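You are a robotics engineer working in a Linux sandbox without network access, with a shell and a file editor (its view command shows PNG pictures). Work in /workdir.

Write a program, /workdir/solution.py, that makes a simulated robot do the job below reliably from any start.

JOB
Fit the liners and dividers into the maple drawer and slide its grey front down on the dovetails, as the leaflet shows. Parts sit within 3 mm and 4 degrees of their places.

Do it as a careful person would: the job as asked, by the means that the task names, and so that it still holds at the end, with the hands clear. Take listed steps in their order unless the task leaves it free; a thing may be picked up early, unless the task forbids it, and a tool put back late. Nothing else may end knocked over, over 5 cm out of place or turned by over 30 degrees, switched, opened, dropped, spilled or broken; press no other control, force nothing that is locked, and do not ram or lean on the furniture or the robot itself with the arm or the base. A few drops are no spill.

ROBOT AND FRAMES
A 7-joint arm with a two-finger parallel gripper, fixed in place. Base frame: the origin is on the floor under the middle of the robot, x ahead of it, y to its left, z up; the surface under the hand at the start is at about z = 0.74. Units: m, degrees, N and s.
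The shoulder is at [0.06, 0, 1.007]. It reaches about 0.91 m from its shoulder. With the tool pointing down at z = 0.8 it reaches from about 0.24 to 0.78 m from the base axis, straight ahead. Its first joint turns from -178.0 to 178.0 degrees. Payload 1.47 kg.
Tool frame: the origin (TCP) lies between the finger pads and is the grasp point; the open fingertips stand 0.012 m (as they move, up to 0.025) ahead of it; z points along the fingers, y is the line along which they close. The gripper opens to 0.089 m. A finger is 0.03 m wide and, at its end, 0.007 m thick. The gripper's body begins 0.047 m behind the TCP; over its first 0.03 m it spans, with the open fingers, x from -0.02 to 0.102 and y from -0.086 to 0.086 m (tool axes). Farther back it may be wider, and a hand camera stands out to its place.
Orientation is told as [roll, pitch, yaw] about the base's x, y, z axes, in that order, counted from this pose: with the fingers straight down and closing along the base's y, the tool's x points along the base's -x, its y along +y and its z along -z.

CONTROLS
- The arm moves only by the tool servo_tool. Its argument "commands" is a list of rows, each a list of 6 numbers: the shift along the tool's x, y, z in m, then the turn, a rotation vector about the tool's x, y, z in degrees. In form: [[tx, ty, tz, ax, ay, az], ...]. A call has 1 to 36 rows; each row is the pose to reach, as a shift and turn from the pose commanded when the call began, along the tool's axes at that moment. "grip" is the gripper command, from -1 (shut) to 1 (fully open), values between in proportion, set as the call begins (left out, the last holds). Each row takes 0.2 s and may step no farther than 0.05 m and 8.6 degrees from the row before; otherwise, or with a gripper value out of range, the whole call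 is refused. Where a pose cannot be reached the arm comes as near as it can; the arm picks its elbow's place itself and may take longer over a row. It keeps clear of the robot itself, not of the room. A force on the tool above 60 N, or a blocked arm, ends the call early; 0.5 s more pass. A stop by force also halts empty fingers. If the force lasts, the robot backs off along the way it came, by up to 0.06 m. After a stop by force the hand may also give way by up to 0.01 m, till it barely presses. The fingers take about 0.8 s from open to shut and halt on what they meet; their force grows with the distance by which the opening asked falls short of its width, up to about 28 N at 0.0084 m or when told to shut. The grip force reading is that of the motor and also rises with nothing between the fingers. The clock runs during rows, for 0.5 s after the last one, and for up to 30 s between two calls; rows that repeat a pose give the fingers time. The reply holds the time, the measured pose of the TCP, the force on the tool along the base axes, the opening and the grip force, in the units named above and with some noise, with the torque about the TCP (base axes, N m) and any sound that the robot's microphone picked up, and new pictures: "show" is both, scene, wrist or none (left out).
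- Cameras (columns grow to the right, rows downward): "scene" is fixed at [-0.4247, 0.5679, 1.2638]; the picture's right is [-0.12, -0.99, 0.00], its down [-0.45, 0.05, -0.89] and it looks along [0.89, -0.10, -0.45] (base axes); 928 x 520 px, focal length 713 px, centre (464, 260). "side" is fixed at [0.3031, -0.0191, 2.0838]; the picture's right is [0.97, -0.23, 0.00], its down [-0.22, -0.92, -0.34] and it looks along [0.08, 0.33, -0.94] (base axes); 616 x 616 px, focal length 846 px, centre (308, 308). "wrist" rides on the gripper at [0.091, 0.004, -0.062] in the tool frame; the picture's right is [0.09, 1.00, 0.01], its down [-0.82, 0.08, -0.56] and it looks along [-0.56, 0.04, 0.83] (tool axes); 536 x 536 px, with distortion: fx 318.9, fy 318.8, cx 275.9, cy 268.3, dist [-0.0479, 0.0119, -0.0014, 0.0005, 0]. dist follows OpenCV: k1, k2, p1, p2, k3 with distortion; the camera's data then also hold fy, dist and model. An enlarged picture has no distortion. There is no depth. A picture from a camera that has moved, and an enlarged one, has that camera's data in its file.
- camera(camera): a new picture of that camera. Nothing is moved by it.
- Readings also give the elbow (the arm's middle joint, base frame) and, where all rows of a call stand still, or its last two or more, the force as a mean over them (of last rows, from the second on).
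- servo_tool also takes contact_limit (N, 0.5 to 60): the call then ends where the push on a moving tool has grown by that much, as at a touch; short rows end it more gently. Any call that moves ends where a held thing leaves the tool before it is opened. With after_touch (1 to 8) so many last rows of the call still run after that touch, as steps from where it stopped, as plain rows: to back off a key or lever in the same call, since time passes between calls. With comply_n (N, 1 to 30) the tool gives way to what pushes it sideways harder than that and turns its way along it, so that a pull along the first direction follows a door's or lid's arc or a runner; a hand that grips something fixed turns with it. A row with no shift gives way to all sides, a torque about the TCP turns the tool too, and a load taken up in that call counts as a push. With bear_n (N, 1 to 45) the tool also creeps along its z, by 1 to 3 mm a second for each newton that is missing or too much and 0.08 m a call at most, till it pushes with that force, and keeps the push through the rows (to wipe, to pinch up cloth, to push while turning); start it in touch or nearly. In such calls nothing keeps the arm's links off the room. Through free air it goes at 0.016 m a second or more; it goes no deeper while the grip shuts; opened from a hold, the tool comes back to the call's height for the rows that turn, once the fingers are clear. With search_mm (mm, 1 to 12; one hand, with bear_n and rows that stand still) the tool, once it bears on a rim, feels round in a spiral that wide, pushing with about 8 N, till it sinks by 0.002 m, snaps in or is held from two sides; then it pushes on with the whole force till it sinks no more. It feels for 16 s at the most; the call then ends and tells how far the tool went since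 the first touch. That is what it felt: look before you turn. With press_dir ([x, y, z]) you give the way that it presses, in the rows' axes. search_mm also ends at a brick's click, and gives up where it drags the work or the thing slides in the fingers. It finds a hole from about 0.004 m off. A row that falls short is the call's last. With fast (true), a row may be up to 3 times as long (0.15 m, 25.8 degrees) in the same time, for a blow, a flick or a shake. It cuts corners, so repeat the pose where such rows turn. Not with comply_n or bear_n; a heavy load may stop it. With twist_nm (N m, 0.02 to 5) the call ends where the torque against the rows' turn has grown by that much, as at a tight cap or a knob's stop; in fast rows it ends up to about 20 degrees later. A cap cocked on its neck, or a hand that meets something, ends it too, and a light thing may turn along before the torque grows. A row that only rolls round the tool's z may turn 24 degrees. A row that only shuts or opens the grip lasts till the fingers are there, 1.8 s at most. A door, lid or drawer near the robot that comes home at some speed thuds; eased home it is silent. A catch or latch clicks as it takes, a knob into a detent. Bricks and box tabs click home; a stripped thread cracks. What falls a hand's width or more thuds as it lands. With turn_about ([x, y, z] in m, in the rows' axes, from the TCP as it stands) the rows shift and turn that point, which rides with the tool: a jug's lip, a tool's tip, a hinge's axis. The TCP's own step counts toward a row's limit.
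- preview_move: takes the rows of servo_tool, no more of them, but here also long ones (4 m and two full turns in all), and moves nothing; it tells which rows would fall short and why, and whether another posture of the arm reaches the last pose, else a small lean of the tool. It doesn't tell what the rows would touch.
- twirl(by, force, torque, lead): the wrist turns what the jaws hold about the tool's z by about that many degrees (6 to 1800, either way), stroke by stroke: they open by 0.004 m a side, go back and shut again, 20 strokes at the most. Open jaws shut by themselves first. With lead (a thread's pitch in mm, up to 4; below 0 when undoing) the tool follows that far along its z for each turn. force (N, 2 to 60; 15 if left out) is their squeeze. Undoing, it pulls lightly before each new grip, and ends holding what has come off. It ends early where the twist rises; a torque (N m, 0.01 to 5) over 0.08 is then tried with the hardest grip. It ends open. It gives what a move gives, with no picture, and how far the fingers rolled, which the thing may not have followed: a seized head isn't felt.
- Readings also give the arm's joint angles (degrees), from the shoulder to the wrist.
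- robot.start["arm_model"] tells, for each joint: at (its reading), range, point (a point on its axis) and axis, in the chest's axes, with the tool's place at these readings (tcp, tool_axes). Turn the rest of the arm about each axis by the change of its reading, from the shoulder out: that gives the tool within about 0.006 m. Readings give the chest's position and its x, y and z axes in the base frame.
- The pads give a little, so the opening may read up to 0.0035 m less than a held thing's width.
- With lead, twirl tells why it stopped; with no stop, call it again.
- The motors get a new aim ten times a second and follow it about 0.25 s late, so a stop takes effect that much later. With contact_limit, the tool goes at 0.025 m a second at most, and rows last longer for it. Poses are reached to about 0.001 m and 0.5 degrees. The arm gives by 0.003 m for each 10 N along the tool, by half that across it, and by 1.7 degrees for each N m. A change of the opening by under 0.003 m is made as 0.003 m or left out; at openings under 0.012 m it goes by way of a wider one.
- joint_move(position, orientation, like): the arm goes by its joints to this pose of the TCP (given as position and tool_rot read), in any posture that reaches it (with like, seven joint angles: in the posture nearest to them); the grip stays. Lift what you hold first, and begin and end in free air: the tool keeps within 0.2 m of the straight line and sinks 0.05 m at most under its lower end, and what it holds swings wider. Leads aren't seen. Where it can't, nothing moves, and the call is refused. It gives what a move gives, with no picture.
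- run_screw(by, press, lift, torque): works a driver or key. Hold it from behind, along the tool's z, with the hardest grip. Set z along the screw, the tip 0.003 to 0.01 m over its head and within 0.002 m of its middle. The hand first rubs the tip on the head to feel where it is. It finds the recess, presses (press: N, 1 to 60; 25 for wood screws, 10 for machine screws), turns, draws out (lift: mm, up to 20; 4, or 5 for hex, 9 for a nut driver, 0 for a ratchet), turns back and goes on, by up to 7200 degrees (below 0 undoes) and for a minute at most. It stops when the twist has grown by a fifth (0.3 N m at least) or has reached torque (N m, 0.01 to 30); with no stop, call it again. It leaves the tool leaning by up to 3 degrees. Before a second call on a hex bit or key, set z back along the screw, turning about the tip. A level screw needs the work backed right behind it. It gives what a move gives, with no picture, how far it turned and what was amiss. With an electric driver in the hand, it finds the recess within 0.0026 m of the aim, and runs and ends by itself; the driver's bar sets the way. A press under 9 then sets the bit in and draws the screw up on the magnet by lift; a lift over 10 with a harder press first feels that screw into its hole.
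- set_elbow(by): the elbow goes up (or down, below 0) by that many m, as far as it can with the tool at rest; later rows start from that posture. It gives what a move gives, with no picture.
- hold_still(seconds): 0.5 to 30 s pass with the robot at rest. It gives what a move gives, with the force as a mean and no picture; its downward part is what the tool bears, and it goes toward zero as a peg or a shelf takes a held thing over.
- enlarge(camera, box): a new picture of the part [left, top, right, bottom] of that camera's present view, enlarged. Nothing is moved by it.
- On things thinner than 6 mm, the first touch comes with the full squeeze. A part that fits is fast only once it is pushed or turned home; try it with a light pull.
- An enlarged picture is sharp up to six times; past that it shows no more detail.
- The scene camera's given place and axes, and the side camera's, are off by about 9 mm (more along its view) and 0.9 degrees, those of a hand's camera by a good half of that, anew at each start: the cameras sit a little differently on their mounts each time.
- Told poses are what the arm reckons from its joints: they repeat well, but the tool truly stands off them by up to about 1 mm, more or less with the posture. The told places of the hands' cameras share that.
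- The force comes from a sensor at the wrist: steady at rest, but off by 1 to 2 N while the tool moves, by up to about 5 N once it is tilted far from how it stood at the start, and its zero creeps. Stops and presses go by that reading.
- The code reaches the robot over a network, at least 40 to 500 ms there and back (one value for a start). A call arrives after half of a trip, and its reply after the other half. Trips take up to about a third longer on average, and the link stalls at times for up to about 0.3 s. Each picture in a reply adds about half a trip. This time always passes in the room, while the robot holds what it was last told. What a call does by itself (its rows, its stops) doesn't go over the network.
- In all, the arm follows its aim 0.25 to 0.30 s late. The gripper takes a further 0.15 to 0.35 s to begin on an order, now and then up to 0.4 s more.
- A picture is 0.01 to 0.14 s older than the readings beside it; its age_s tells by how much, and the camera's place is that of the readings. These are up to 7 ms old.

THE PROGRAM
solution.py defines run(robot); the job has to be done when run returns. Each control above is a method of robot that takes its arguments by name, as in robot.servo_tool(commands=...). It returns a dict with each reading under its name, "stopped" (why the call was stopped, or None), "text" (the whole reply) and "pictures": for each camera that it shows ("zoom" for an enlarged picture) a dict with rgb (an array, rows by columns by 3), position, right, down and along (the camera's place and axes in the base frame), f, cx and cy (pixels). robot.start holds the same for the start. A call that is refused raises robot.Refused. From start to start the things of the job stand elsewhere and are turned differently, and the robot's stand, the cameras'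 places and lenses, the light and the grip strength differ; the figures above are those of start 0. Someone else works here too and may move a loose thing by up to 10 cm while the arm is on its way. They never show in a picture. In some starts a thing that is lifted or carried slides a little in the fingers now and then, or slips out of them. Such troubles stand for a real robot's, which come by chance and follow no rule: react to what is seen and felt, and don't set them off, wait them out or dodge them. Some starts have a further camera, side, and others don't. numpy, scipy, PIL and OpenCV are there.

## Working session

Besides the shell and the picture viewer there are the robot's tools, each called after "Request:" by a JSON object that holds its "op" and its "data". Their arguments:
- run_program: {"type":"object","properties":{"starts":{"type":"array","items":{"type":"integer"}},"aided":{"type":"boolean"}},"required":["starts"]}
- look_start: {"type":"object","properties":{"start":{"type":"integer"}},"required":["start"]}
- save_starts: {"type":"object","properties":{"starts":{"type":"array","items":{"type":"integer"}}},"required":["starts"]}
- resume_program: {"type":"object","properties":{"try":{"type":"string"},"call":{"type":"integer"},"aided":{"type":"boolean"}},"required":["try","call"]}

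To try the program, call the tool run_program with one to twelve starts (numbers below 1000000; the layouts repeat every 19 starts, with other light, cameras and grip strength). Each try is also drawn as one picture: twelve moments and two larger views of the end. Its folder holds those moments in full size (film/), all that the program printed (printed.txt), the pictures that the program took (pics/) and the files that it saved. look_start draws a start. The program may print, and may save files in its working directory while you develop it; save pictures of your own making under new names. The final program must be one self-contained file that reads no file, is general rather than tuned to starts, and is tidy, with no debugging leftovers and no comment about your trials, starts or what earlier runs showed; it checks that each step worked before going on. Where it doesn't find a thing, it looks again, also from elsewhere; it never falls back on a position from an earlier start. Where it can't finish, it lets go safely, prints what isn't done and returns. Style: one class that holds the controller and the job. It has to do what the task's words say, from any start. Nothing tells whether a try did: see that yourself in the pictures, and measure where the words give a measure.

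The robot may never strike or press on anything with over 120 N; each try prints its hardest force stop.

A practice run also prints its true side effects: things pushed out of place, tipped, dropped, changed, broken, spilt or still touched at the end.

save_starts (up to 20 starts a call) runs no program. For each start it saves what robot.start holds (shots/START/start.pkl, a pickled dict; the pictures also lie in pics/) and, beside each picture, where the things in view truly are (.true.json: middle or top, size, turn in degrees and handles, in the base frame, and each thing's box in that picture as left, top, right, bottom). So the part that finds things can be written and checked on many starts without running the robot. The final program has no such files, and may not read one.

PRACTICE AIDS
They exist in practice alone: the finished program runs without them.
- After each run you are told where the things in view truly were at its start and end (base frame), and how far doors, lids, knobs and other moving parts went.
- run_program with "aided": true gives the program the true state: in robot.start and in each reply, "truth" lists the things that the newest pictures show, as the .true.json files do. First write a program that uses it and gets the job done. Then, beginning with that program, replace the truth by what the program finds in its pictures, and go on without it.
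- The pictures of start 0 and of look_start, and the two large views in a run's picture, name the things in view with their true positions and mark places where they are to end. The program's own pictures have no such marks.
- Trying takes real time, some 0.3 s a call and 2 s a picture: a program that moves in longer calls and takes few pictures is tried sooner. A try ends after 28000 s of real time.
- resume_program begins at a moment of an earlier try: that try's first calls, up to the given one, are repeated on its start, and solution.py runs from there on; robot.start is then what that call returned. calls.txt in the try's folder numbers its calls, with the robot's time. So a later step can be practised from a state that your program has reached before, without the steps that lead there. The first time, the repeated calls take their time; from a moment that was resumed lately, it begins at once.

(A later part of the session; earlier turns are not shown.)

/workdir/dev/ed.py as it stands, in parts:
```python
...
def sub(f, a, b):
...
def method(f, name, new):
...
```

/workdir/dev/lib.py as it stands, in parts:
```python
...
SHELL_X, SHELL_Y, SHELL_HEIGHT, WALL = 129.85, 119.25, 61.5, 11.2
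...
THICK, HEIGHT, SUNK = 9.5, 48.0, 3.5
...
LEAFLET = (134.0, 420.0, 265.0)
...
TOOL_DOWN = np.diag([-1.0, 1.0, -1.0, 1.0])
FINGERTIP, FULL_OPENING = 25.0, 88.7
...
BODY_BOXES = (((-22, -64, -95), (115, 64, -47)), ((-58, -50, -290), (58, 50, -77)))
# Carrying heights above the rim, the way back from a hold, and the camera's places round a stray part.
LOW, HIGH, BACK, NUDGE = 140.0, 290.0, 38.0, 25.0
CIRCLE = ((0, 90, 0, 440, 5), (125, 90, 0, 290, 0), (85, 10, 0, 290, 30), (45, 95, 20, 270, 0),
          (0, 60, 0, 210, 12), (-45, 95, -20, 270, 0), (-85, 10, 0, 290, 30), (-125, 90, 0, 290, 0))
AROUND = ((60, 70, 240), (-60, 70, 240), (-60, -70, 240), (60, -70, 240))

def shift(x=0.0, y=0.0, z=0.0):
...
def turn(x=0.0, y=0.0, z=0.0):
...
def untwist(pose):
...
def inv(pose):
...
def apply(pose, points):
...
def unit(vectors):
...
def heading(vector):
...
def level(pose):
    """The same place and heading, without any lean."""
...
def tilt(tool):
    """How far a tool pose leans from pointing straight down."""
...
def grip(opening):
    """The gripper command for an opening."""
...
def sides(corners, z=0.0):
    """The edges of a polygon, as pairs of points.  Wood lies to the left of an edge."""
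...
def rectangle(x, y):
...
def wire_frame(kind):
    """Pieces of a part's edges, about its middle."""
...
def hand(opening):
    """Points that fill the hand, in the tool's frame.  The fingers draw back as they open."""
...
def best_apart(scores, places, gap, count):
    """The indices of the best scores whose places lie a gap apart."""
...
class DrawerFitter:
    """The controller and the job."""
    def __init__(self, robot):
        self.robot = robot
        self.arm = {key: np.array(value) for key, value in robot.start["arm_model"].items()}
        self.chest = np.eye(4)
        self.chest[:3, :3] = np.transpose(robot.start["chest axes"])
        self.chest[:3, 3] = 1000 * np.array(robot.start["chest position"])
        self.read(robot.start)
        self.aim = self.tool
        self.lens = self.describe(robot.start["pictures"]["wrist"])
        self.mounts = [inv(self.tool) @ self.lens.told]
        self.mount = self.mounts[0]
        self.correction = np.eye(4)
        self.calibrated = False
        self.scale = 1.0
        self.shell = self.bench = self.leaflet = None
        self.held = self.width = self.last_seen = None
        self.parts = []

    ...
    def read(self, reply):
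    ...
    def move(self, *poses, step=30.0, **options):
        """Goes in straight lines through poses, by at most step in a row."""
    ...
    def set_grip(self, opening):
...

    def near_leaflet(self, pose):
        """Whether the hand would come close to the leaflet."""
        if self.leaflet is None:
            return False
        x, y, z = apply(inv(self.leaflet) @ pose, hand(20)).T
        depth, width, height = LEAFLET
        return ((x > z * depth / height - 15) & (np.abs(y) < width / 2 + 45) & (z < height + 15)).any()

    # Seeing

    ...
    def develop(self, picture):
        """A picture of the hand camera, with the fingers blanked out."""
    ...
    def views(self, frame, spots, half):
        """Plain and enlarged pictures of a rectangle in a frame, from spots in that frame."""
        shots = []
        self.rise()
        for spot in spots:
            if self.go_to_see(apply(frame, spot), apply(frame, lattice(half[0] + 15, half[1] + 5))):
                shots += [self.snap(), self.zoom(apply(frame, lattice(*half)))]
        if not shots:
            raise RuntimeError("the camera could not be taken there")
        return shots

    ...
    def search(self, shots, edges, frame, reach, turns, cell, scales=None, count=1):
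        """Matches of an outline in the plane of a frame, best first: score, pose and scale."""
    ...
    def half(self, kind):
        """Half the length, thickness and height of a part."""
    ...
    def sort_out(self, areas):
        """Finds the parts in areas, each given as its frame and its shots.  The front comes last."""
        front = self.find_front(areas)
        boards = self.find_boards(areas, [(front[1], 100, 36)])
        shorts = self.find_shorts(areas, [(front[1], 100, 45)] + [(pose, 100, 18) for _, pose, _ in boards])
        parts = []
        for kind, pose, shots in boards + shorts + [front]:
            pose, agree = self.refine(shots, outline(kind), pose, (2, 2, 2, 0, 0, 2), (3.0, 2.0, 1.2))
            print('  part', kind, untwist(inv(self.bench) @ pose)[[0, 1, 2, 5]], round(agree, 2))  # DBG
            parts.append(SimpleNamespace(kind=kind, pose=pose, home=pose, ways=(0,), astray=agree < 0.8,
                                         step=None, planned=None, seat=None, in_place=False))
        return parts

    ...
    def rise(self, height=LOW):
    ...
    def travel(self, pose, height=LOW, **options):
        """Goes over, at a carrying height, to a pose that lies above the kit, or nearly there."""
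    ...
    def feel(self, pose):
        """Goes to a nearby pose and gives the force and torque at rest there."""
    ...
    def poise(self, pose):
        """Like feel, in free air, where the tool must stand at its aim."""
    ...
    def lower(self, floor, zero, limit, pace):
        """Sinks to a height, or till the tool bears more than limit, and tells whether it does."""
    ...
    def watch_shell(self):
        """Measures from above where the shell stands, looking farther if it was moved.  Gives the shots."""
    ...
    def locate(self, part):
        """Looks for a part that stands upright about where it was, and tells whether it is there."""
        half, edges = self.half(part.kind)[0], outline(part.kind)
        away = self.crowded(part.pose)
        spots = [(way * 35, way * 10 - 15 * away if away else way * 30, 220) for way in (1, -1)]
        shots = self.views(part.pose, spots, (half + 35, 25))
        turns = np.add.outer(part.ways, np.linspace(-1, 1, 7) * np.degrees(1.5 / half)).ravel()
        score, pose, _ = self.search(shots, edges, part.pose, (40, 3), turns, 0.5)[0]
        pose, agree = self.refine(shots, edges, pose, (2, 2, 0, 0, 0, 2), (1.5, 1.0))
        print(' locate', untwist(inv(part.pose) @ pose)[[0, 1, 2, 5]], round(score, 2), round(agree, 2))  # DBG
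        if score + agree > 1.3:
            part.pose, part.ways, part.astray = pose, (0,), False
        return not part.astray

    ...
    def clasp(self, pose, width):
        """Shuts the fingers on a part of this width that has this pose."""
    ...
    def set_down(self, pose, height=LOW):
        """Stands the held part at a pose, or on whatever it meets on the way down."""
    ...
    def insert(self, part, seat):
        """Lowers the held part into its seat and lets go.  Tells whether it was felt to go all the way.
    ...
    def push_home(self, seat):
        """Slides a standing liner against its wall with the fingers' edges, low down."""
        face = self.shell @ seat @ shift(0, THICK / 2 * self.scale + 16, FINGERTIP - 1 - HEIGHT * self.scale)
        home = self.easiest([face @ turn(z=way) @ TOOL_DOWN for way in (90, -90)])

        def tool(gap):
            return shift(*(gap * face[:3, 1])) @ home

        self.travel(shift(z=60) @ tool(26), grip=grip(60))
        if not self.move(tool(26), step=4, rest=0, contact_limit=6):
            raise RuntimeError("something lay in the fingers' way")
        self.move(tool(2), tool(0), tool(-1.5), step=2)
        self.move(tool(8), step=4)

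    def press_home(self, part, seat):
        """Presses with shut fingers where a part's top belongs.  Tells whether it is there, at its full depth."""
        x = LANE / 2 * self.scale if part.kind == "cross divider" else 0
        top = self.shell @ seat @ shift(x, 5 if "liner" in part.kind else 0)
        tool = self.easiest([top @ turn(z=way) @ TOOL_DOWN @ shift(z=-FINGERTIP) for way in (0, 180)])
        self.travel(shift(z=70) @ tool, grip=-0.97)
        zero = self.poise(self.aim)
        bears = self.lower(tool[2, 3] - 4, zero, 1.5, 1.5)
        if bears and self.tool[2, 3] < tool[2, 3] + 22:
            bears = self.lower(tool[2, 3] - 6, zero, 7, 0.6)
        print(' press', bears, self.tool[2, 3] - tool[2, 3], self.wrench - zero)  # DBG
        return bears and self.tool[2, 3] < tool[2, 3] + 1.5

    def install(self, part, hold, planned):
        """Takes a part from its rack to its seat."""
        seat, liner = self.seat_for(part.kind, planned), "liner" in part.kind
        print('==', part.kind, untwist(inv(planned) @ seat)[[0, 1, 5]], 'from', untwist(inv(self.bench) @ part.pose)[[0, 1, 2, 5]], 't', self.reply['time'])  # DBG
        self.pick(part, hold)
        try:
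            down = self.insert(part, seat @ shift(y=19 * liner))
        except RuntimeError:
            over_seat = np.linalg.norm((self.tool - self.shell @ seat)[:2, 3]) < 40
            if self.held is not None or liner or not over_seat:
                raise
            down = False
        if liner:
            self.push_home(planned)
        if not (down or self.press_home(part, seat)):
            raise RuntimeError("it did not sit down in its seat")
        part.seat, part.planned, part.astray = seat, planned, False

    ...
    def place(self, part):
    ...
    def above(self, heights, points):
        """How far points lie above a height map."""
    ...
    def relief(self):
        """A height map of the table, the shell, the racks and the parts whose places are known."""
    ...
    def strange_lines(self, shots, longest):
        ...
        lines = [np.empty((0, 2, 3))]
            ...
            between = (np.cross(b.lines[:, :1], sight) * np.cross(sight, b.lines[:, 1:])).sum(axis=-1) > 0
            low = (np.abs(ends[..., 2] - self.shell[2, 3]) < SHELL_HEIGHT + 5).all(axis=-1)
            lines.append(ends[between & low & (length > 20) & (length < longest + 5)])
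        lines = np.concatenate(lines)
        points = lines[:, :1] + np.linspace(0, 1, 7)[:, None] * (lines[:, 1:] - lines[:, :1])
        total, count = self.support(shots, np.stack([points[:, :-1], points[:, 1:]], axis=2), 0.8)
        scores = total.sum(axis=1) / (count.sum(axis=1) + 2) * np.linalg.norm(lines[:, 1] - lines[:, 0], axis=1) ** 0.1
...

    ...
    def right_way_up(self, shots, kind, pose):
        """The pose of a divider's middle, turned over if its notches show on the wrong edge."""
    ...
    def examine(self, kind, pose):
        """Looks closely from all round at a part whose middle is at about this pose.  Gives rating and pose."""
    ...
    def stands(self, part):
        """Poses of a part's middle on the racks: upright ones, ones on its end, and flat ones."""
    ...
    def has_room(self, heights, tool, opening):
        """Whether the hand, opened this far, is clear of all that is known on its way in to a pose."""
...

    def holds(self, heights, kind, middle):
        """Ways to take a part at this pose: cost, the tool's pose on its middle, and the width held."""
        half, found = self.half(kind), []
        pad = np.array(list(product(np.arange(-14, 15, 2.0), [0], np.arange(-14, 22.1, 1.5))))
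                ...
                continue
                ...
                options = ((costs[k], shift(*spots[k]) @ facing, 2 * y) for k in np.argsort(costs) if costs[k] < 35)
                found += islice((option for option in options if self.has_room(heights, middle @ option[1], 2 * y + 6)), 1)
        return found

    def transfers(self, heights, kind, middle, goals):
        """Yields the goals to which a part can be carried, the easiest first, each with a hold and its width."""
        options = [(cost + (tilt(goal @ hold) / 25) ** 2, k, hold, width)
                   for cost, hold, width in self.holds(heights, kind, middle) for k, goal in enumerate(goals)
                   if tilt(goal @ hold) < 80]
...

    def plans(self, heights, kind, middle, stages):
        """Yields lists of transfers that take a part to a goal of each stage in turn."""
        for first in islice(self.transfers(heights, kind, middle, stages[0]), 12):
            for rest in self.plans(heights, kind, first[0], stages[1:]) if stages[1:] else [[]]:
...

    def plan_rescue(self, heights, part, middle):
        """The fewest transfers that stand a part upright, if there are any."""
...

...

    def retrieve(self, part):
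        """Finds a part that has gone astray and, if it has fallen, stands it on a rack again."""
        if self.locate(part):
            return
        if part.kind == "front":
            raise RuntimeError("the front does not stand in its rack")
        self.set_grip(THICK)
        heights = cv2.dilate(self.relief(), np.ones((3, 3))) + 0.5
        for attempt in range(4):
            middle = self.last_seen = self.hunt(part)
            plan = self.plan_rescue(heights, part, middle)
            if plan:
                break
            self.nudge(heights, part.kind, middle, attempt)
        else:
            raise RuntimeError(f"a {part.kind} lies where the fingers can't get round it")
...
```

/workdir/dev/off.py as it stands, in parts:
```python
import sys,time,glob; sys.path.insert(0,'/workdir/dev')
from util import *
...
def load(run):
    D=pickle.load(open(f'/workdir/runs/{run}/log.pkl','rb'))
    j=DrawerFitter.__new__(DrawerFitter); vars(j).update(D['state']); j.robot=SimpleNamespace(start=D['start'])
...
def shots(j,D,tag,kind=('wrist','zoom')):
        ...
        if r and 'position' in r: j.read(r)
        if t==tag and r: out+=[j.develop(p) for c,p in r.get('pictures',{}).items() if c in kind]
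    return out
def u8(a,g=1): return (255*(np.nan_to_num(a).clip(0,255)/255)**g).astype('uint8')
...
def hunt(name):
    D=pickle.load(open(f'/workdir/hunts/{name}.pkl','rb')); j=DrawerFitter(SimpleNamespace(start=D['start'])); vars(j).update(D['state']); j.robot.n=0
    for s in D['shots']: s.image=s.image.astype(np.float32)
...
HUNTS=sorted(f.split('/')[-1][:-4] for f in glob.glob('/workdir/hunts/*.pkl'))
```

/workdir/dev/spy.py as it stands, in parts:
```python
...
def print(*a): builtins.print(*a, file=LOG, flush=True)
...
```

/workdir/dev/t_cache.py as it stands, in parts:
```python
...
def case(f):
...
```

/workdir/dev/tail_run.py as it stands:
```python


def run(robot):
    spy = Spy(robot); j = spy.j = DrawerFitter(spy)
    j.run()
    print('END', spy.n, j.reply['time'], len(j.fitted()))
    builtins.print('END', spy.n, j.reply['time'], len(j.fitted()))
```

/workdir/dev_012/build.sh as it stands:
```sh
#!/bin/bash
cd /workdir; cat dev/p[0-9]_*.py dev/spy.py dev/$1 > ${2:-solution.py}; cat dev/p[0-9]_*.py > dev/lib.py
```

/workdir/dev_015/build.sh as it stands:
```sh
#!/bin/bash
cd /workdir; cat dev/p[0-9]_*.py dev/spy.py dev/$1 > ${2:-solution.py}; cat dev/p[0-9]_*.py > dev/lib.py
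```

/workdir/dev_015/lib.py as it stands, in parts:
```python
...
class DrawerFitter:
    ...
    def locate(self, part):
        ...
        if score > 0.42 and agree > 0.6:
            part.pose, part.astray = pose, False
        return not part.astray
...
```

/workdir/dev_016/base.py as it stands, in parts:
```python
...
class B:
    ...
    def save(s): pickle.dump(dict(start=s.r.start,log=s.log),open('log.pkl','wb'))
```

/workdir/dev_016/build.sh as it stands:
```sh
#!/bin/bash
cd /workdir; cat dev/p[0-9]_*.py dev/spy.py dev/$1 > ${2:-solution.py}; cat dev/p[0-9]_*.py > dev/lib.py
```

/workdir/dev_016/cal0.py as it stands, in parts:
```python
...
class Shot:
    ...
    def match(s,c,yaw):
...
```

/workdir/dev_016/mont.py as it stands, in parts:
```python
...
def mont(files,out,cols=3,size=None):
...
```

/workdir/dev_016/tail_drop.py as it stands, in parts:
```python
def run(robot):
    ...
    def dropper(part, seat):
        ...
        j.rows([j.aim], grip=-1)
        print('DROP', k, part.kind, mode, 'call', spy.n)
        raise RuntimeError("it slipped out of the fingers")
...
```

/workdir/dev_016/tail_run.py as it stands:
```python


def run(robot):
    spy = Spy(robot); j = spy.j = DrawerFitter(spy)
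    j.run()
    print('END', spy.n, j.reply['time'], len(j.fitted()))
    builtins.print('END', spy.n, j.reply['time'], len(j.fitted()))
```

```bash
cd /workdir; cat > dev/hunts2.py <<'E'
"""extracts the view sets that end at the given calls: RUN:n,n,..."""
import sys,os; sys.path.insert(0,'/workdir/dev')
from off import *
from collections import deque
for a in sys.argv[1:]:
    run,ns=a.split(':'); ns=[int(n) for n in ns.split(',')]
    f=open(f'/workdir/runs/{run}/log.pkl','rb'); st=pickle.load(f); Q=deque(maxlen=24)
    for n in range(max(ns)):
        Q.append(pickle.load(f))
        if n+1 not in ns: continue
        kind='near' if 'examine' in Q[-1][0] else 'far'; S=[]; j=DrawerFitter(SimpleNamespace(start=st)); T=[]
        for t,c,k,r,s in Q:
            vars(j).update(s)
            if r and r.get('pictures') and 'hunt' in t and ('examine' in t)==(kind=='near'): S.append(j.develop(list(r['pictures'].values())[0])); T+=r.get('truth',[])
        S=S[-8:]; i=[p.astray for p in j.parts].index(True); p=j.parts[i]
        known=[j.place(q)[:3,3]-[0,0,24] for q in j.parts if q.kind==p.kind and q is not p]
        T=[t for t in T if p.kind in t['name'] and min([np.linalg.norm(1000*np.array(t['centre'])-q) for q in known]+[99])>12]
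        for x in S: x.image=x.image.astype(np.float16)
        s0=dict(st); s0['pictures']={'wrist':st['pictures']['wrist']}
        name=f'{run[:3]}_{run[9:]}_{n+1:04d}_{kind}'
        pickle.dump(dict(start=s0,state=s,i=i,truth=T[-1] if T else None,shots=S,kind=kind),open(f'/workdir/hunts/{name}.pkl','wb'))
        print(name,p.kind,T and (apply(inv(j.bench),1000*np.array(T[-1]['centre'])).round(),T[-1]['tilt']))
E
python3 dev/hunts2.py 019_start0:121,156 019_start12:124,158 019_start2:258,527 019_start6:150,286,553 019_start8:310,412,897 019_start11:508,589; python3 - <<'E'
import sys; sys.path.insert(0,'/workdir/dev')
from off import *
ims=[]
for f in HUNTS:
    if f.startswith(('019_6_0286','019_6_0553','019_8_0412','019_11_0508')):
        j,p,D,S=hunt(f); S=D['shots'][1::2]; ims+=[cv2.resize(u8(s.image),(400,400)) for s in S[::2]]
mont(ims,'/workdir/pics/m.png',4)
E
```

```text
019_0_0121_near side liner (array([ -3., 169., -22.]), 49)
019_0_0156_near side liner (array([-10., 169., -28.]), 90)
019_12_0124_near side liner (array([ -1., 148., -30.]), 0)
019_12_0158_near side liner (array([  2., 158., -36.]), 52)
019_2_0258_near end liner (array([-17., -90., -20.]), 28)
019_2_0527_near end liner (array([-17., -90., -20.]), 28)
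019_6_0150_far end liner (array([-33.,  90., -20.]), 0)
019_6_0286_near end liner (array([-33.,  90., -20.]), 0)
019_6_0553_near end liner (array([-36., 103., -20.]), 0)
019_8_0310_near side liner (array([ 68.,  19., -20.]), 0)
019_8_0412_near side liner (array([ 82.,  22., -20.]), 0)
019_8_0897_near side liner (array([ 47.,  15., -39.]), 90)
019_11_0508_far short divider (array([-56.,  77.,   8.]), 90)
019_11_0589_near short divider (array([-56.,  77.,   8.]), 90)
```

View /workdir/pics/m.png

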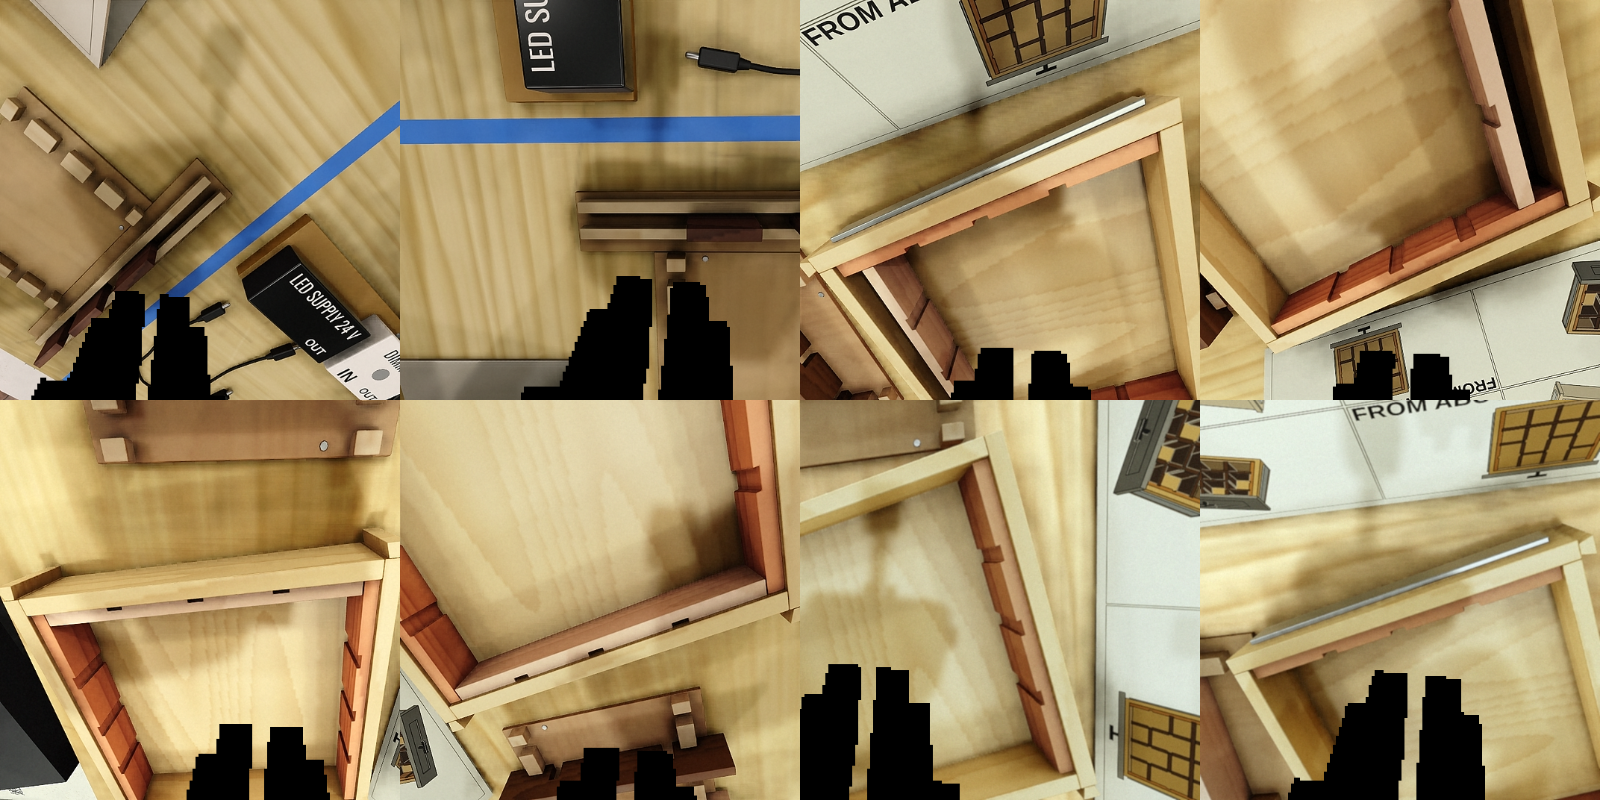

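```bash
cd /workdir; grep -n -B14 -m1 "did not sit" runs/019_start6/log.txt | grep -v "     z" | cut -c1-140; grep -h " press " runs/01[5679]_*/log.txt | awk '{printf "%s %.1f; ", $2,$3}'; echo; grep -h "  try" runs/01[679]_*/log.txt | awk '$6<20 && ($6>1.5 || $9=="False"){printf "%s %s; ", $6,$9}'; grep -h -c "^==" runs/01[679]_*/log.txt | paste -sd+ | bc
```

```text
136- press False -0.27084221678785525 [-0.52  0.15  4.44  0.08  0.05  0.02]
137: SETBACK it did not sit down in its seat [-34.21  98.98  28.81] 1311.2 call 516
True -0.4; True -0.5; True -0.5; True -0.7; True -1.0; True -0.5; True -0.5; True -0.2; True -0.3; True -0.4; True 0.2; True -0.8; True -0.6; True -0.3; True -0.4; True 0.1; True -0.3; True -0.3; True -0.5; True -0.8; True -0.8; True -0.1; True -0.2; True -0.3; True -0.4; True -0.4; True -0.3; True 1.6; False -4.1; True -0.5; True -0.3; False -0.3; False -3.9; True -0.7; True -0.1; 
6.4 True; 7.3 True; 3.8 True; 19.8 True; 4.5 True; 16.2 True; 2.2 True; 3.3 True; 8.1 True; 6.5 True; 14.2 True; 4.3 True; 2.3 True; 3.8 True; 6.8 True; 3.2 True; 9.8 True; 5.9 True; bash: bc: command not found
```

```bash
cd /workdir/dev && cat > /tmp/e1.py <<'E'
from ed import *
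sub('p0_head.py','''# Carrying heights above the rim, the way back from a hold, and the camera's places round a stray part.
LOW, HIGH, BACK, NUDGE = 140.0, 290.0, 38.0, 25.0
''','''# Carrying heights above the rim, and how far the fingers draw back from a hold.
LOW, HIGH, BACK = 140.0, 290.0, 38.0
# Views round the shell: the camera's bearing, its place (outward, across, up) and its lean.
''')
sub('p0_head.py','AROUND = (','# The camera\'s places round a stray part.\nAROUND = (')
sub('p0_head.py','''        self.scale = 1.0
''','''        self.scale = 1.0
        self.headroom = 0.0
''')
method('p1_motion.py','near_leaflet','''    def by_leaflet(self, points, spare):
        """Which points lie in or close to the leaflet, which stands like a tent."""
        x, y, z = np.moveaxis(apply(inv(self.leaflet), points), -1, 0)
        depth, width, height = LEAFLET
        return (x > z * depth / height - spare) & (np.abs(y) < width / 2 + 3 * spare) & (z < height + spare)

    def near_leaflet(self, pose):
        """Whether the hand would come close to the leaflet."""
        return self.leaflet is not None and self.by_leaflet(apply(pose, hand(20)), 15).any()
''')
sub('p1_motion.py','\n\n\n    def by_leaflet','\n\n    def by_leaflet')
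sub('p2_vision.py','''        self.rise()
        for spot in spots:
''','''        self.rise(LOW + self.headroom)
        for spot in np.add(spots, (0, 0, self.headroom)):
''')
sub('p3_survey.py',' ways=(0,),','')
sub('p4_job.py','''        turns = np.add.outer(part.ways, np''','''        ways = (0,) if part.kind == "front" else (0, 180)
        turns = np.add.outer(ways, np''')
sub('p4_job.py','part.pose, part.ways, part.astray = pose, (0,), False','part.pose, part.astray = pose, False')
sub('p4_job.py','''        bears = self.lower(tool[2, 3] - 4, zero, 1.5, 1.5)
        if bears and self.tool[2, 3] < tool[2, 3] + 22:
            bears = self.lower(tool[2, 3] - 6, zero, 7, 0.6)
        print(' press', bears, self.tool[2, 3] - tool[2, 3], self.wrench - zero)  # DBG
        return bears and self.tool[2, 3] < tool[2, 3] + 1.5
''','''        if self.lower(tool[2, 3] - 5, zero, 1.5, 1.5) and self.tool[2, 3] < tool[2, 3] + 22:
            self.lower(tool[2, 3] - 6, zero, 7, 0.6)
        print(' press', self.tool[2, 3] - tool[2, 3], self.wrench - zero)  # DBG
        return -2.5 < self.tool[2, 3] - tool[2, 3] < 1.5
''')
sub('p4_job.py','self.travel(shift(z=60) @ tool(26), grip=grip(60))','self.travel(shift(z=80) @ tool(26), grip=grip(60))')
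sub('p4_job.py','''[:2, 3]) < 40
            if self.held is not None or liner or not over_seat:''','''[:2, 3]) < 45
            if self.held is not None or not over_seat:''')
sub('p5_stray.py','''        depth, width, height = LEAFLET
        tops += [apply(self.leaflet, sides(rectangle(depth * (1.2 - share), width / 2), height * share)[:, 0] + (1.2 * depth, 0, 0))
                 for share in np.linspace(0, 1, 60)]
''','')
sub('p5_stray.py','< SHELL_HEIGHT + 5).all(axis=-1)','< SHELL_HEIGHT + 5 + self.headroom).all(axis=-1)')
sub('p5_stray.py','''        lines = np.concatenate(lines)
''','''        lines = np.concatenate(lines)
        lines = lines[~self.by_leaflet(lines.mean(axis=1), 3)]
''')
method('p5_stray.py','hunt','''    def hunt(self, kind):
        """Searches the bench outward from where a part was last.  Yields likely poses of its middle."""
        first, doubtful = (inv(self.bench) @ self.last_seen)[:2, 3], []
        others = sorted(product((-90, 90), range(-450, 451, 180)), key=lambda spot: np.linalg.norm(spot - first))
        for x, y in [first] + others:
            guesses = self.spot(self.views(self.bench @ shift(x, y, -20), AROUND, (125, 125)), kind)
            guesses = [guess for guess in guesses if guess[0] > 0.45]
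            places = np.array([pose[:3, 3] for _, pose in guesses])
            for k in best_apart(np.array([score for score, _ in guesses]), places, 40, 2):
                print(' guess', (round(x), round(y)), round(guesses[k][0], 2), untwist(inv(self.bench) @ guesses[k][1]))  # DBG
                score, pose = self.examine(kind, guesses[k][1])
                if score > 0.65:
                    yield pose
                elif score > 0.56:
                    doubtful.append((score, pose))
        if doubtful:
            yield max(doubtful, key=lambda guess: guess[0])[1]
''')
sub('p5_stray.py','''    def holds(self, heights, kind, middle):
        """Ways to take a part at this pose: cost, the tool's pose on its middle, and the width held."""
''','''    def holds(self, heights, kind, middle, play):
        """Ways to take a part at this pose: cost, the tool's pose on its middle, and the width held.

        The fingers must have room when they are open by play more than that width.
        """
''')
sub('p5_stray.py','middle @ option[1], 2 * y + 6)','middle @ option[1], 2 * y + play)')
sub('p5_stray.py','def transfers(self, heights, kind, middle, goals):','def transfers(self, heights, kind, middle, goals, play):')
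sub('p5_stray.py','in self.holds(heights, kind, middle) for','in self.holds(heights, kind, middle, play) for')
sub('p5_stray.py','def plans(self, heights, kind, middle, stages):','def plans(self, heights, kind, middle, stages, play=6):')
sub('p5_stray.py','middle, stages[0]), 12)','middle, stages[0], play), 12)')
method('p5_stray.py','plan_rescue','''    def plan_rescue(self, heights, part, middle, play=6):
        """The fewest transfers that stand a part upright, or none at all."""
        upright, on_end, flat = self.stands(part)
        routes = [upright], [on_end, upright], [flat, upright], [flat, on_end, upright]
        return next((plan for stages in routes for plan in self.plans(heights, part.kind, middle, stages, play)), [])
''')
method('p5_stray.py','nudge','''    def drags(self, heights, kind, middle):
        """Yields the shifts over the bench that are open to a fallen part, short and edgewise ones first."""
        wood, ground = apply(middle, wire_frame(kind) * self.scale), cv2.erode(heights, np.ones((7, 7)))
        lowest = min(self.above(ground, wood).min(), 0) - 3
        bounds = np.maximum(np.abs(apply(inv(self.bench), middle[:3, 3])) + 1, (110, 350, 0))
        drags = [length * (level(middle) @ turn(z=way))[:3, 0] for length in (20, 45, 75, 110) for way in range(0, 360, 45)]
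        for drag in sorted(drags, key=lambda drag: np.linalg.norm(drag) + 150 * abs(unit(drag) @ middle[:3, 1])):
            if (all(self.above(ground, wood + share * drag).min() > lowest for share in np.linspace(0, 1, 20))
                    and (np.abs(apply(inv(self.bench), middle[:3, 3] + drag)) < bounds).all()
                    and not self.by_leaflet(wood + drag, 0).any()):
                yield drag

    def fingerpost(self, heights, kind, middle, drag):
        """A pose of the shut fingers on top of a part, near its middle, with room all along a shift."""
        wood = apply(middle, list(product(*(np.linspace(-h, h, int(h)) for h in self.half(kind)))))
        frame = shift(*middle[:3, 3]) @ turn(z=heading(drag))
        for spot, roll in product(sorted(product(range(0, 81, 8), range(-21, 22, 3)), key=np.linalg.norm), (0, 180, 90, 270)):
            tool = frame @ shift(*spot) @ turn(z=roll) @ TOOL_DOWN
            x, y, z = apply(inv(tool), wood).T
            tool = tool @ shift(z=z[(np.abs(x) < 11) & (np.abs(y) < 3)].min(initial=99) + 2 - FINGERTIP)
            path = [shift(*(share * drag)) @ tool for share in np.linspace(0, 1, 9)]
            if all(self.has_room(heights, pose, 0) for pose in path) and all(map(self.in_reach, path[::8])):
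                return tool
        return None

    def nudge(self, heights, part, middle):
        """Draws a part with the fingertips to where they can get round it.  Tells whether it found a way."""
        for drag in self.drags(heights, part.kind, middle):
            tool = self.fingerpost(heights, part.kind, middle, drag)
            if tool is not None and self.plan_rescue(heights, part, shift(*drag) @ middle):
                break
        else:
            return False
        print(' nudge', (drag @ self.bench[:3, :3])[:2].round(), 'call', self.robot.n)  # DBG
        self.travel(shift(z=40) @ tool, HIGH, grip=-0.97)
        zero, strokes = self.poise(self.aim), int(np.linalg.norm(drag) / 15)
        for _ in range(strokes):
            if not (self.lower(tool[2, 3] - 6, zero, 4, 1.5)
                    and self.move(shift(*(drag / strokes)) @ self.aim, step=3, rest=0, contact_limit=8)):
                break
        self.last_seen = self.tool
        self.move(shift(z=50) @ self.aim)
        return True
''')
method('p5_stray.py','transfer','''    def reach_for(self, heights, tool, width):
        """Takes the open fingers round a fallen part.  Where something is in their way, they draw back."""
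        play = next((gap for gap in (36, 20, 12) if self.has_room(heights, tool, width + gap)), 6)
        back = tool @ shift(z=-BACK)
        self.travel(shift(z=40) @ back, HIGH, grip=grip(width + play))
        if self.move(back, step=4, rest=0, contact_limit=8):
            zero = self.poise(back)
            for _ in range(5):
                if self.move(tool, step=2.5, rest=0, contact_limit=3) or np.linalg.norm((self.feel(self.aim) - zero)[:3]) > 1.5:
                    break
        print(' approach', round(tilt(tool)), play, round(width), 'short', round(np.linalg.norm((self.aim - tool)[:3, 3]), 1), self.joints, 'call', self.robot.n)  # DBG
        if np.linalg.norm((self.aim - tool)[:3, 3]) > 4:
            self.move(self.aim @ shift(z=-BACK))
            return False
        if not np.allclose(self.aim, tool):
            self.feel(self.aim @ shift(z=-1.5))
        return True

    def carry(self, kind, middle, goal):
        """Carries the held part from one pose of its middle to another, or else back."""
        self.move(shift(z=55) @ self.aim, step=4)
        self.headroom = 0.0
        try:
            self.set_down(goal, HIGH)
            middle = goal
        finally:
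            if self.held is not None:
                self.set_down(middle, HIGH)
            top = apply(middle, wire_frame(kind) * self.scale)[..., 2].max()
            self.headroom = max(top - self.shell[2, 3] - 50, 0.0)

    def stand_up(self, part, middle):
        """Stands a fallen part on a rack, or draws it into the open.  Tells whether it could do either."""
        heights = cv2.dilate(self.relief(), np.ones((3, 3))) + 0.5
        plan = self.plan_rescue(heights, part, middle) or self.plan_rescue(heights, part, middle, -2)
        for goal, hold, width in plan:
            if not self.reach_for(heights, middle @ hold, width):
                break
            self.clasp(middle, width)
            self.carry(part.kind, middle, goal)
            middle = goal
            if goal is plan[-1][0]:
                part.pose = level(goal) @ shift(z=self.half(part.kind)[2])
                return True
        return self.nudge(heights, part, middle)
''')
sub('p5_stray.py','''        self.headroom = 0.0
        try:''','''        try:''')
method('p5_stray.py','retrieve','''    def retrieve(self, part):
        """Finds a part that has gone astray and, if it has fallen, stands it on a rack again.

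        The fingers can't span the front when it lies flat, so that is only looked for in its rack.
        """
        for _ in range(6):
            if self.locate(part):
                return
            if part.kind != "front":
                self.set_grip(THICK)
                if not any(self.stand_up(part, middle) for middle in self.hunt(part.kind)):
                    break
                self.watch_shell()
        raise LookupError(f"a {part.kind} has fallen and could not be stood up again")
''')
import re
s=open('p5_stray.py').read().replace('fingerpost','touchdown'); open('p5_stray.py','w').write(s)
sub('tail_drop.py',"        print('DROP'","        j.last_seen = j.tool\n        print('DROP'")
E
PYTHONPATH=. python3 /tmp/e1.py; cat > t_plan2.py <<'E'
import sys,os,re; sys.path.insert(0,'/workdir/dev')
from t_cache import *
import lib
C=['013_24_0','014_22_2','014_25_0','014_28_1','014_35_2','014_36_1']+[h for h in HUNTS if re.match('019.*near|016_4_0570',h)]
for f in [c for c in C if re.search(sys.argv[1],c)][int(sys.argv[2])::2]:
    j,p,D,S,c=case(f); W=[]; lib.print=lambda *a: W.append(a[1])
    if not os.path.exists(f'/tmp/pose_{f}.npy'):
        G=j.spot(S,p.kind); np.save(f'/tmp/pose_{f}.npy',j.right_way_up(S,p.kind,G[0][1])); W.append('score %.2f'%G[0][0])
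    M=np.load(f'/tmp/pose_{f}.npy'); t0=time.time()
    H=cv2.dilate(j.relief(), np.ones((3, 3))) + 0.5
    def stop(*a,**k): raise StopIteration
    j.travel=stop; res=[len(j.plan_rescue(H,p,M)),len(j.plan_rescue(H,p,M,-2))]; t1=time.time()
    try: j.nudge(H,p,M)
    except StopIteration: pass
    print(f,p.kind[:5],apply(inv(j.bench),M[:3,3]).round(),'err %.0f'%np.linalg.norm(M[:3,3]-c),res,'drags',len(list(j.drags(H,p.kind,M))),*W,'%.0fs %.0fs'%(t1-t0,time.time()-t1),flush=True)
E
time bash /tmp/ts.sh . t_plan2.py
```

```text
FAILED p0_head.py         self.scale = 1.0
 0
==> /tmp/o0 <==
                ~~~~~~~~~~~~~~~~~~^^^^^^^^^^^^^^
  File "/workdir/dev/lib.py", line 1294, in strange_lines
    low = (np.abs(ends[..., 2] - self.shell[2, 3]) < SHELL_HEIGHT + 5 + self.headroom).all(axis=-1)
                                                                        ^^^^^^^^^^^^^
AttributeError: 'DrawerFitter' object has no attribute 'headroom'. Did you mean: 'has_room'?

==> /tmp/o1 <==
                ~~~~~~~~~~~~~~~~~~^^^^^^^^^^^^^^
  File "/workdir/dev/lib.py", line 1294, in strange_lines
    low = (np.abs(ends[..., 2] - self.shell[2, 3]) < SHELL_HEIGHT + 5 + self.headroom).all(axis=-1)
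                                                                        ^^^^^^^^^^^^^
AttributeError: 'DrawerFitter' object has no attribute 'headroom'. Did you mean: 'has_room'?
real	5m34.520s
user	6m9.509s
sys	0m0.724s
```

```bash
cd /workdir/dev && grep -n "self.scale = 1.0" p*.py; grep -n "headroom" p*.py; wc -l p*.py; cat /tmp/ts.sh; tail -n 20 /tmp/o0 /tmp/o1
```

```text
p1_motion.py:17:        self.scale = 1.0
p2_vision.py:75:        self.rise(LOW + self.headroom)
p2_vision.py:76:        for spot in np.add(spots, (0, 0, self.headroom)):
p5_stray.py:120:            low = (np.abs(ends[..., 2] - self.shell[2, 3]) < SHELL_HEIGHT + 5 + self.headroom).all(axis=-1)
p5_stray.py:380:            self.headroom = max(top - self.shell[2, 3] - 50, 0.0)
  250 p0_head.py
  135 p1_motion.py
  214 p2_vision.py
  211 p3_survey.py
  364 p4_job.py
  411 p5_stray.py
   90 p6_run.py
   22 pecks.py
 1697 total
cd /workdir; dev/build.sh tail_run.py /tmp/x.py
export OMP_NUM_THREADS=1; (python3 dev/${2:-t_spot.py} $1 0 > /tmp/o0 2>&1 & python3 dev/${2:-t_spot.py} $1 1 > /tmp/o1 2>&1; wait); grep -q Traceback /tmp/o0 /tmp/o1 && tail -n 5 /tmp/o0 /tmp/o1 || sort /tmp/o0 /tmp/o1
==> /tmp/o0 <==
013_24_0 long  [   2. -142.  -30.] err 1 [0, 0] drags 7 3s 11s
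014_25_0 short [  22. -279.  -44.] err 1 [0, 2] drags 25 [ 3. 20.] 6s 4s
014_35_2 short [ 133. -254.  -48.] err 2 [0, 0] drags 0 10s 0s
Traceback (most recent call last):
  File "/workdir/dev/t_plan2.py", line 8, in <module>
    G=j.spot(S,p.kind); np.save(f'/tmp/pose_{f}.npy',j.right_way_up(S,p.kind,G[0][1])); W.append('score %.2f'%G[0][0])
  File "/workdir/dev/lib.py", line 1348, in spot
    for a, b in self.strange_lines(shots, 2 * x):
                ~~~~~~~~~~~~~~~~~~^^^^^^^^^^^^^^
  File "/workdir/dev/lib.py", line 1294, in strange_lines
    low = (np.abs(ends[..., 2] - self.shell[2, 3]) < SHELL_HEIGHT + 5 + self.headroom).all(axis=-1)
                                                                        ^^^^^^^^^^^^^
AttributeError: 'DrawerFitter' object has no attribute 'headroom'. Did you mean: 'has_room'?

==> /tmp/o1 <==
014_22_2 short [ 229. -242.  -49.] err 1 [0, 0] drags 11 9s 123s
014_28_1 short [ 367. -310.  -51.] err 4 [0, 0] drags 6 22s 171s
014_36_1 cross [-10. 152. -36.] err 1 [0, 0] drags 5 [ 4. 20.] 4s 3s
Traceback (most recent call last):
  File "/workdir/dev/t_plan2.py", line 8, in <module>
    G=j.spot(S,p.kind); np.save(f'/tmp/pose_{f}.npy',j.right_way_up(S,p.kind,G[0][1])); W.append('score %.2f'%G[0][0])
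  File "/workdir/dev/lib.py", line 1348, in spot
    for a, b in self.strange_lines(shots, 2 * x):
                ~~~~~~~~~~~~~~~~~~^^^^^^^^^^^^^^
  File "/workdir/dev/lib.py", line 1294, in strange_lines
    low = (np.abs(ends[..., 2] - self.shell[2, 3]) < SHELL_HEIGHT + 5 + self.headroom).all(axis=-1)
                                                                        ^^^^^^^^^^^^^
AttributeError: 'DrawerFitter' object has no attribute 'headroom'. Did you mean: 'has_room'?
```

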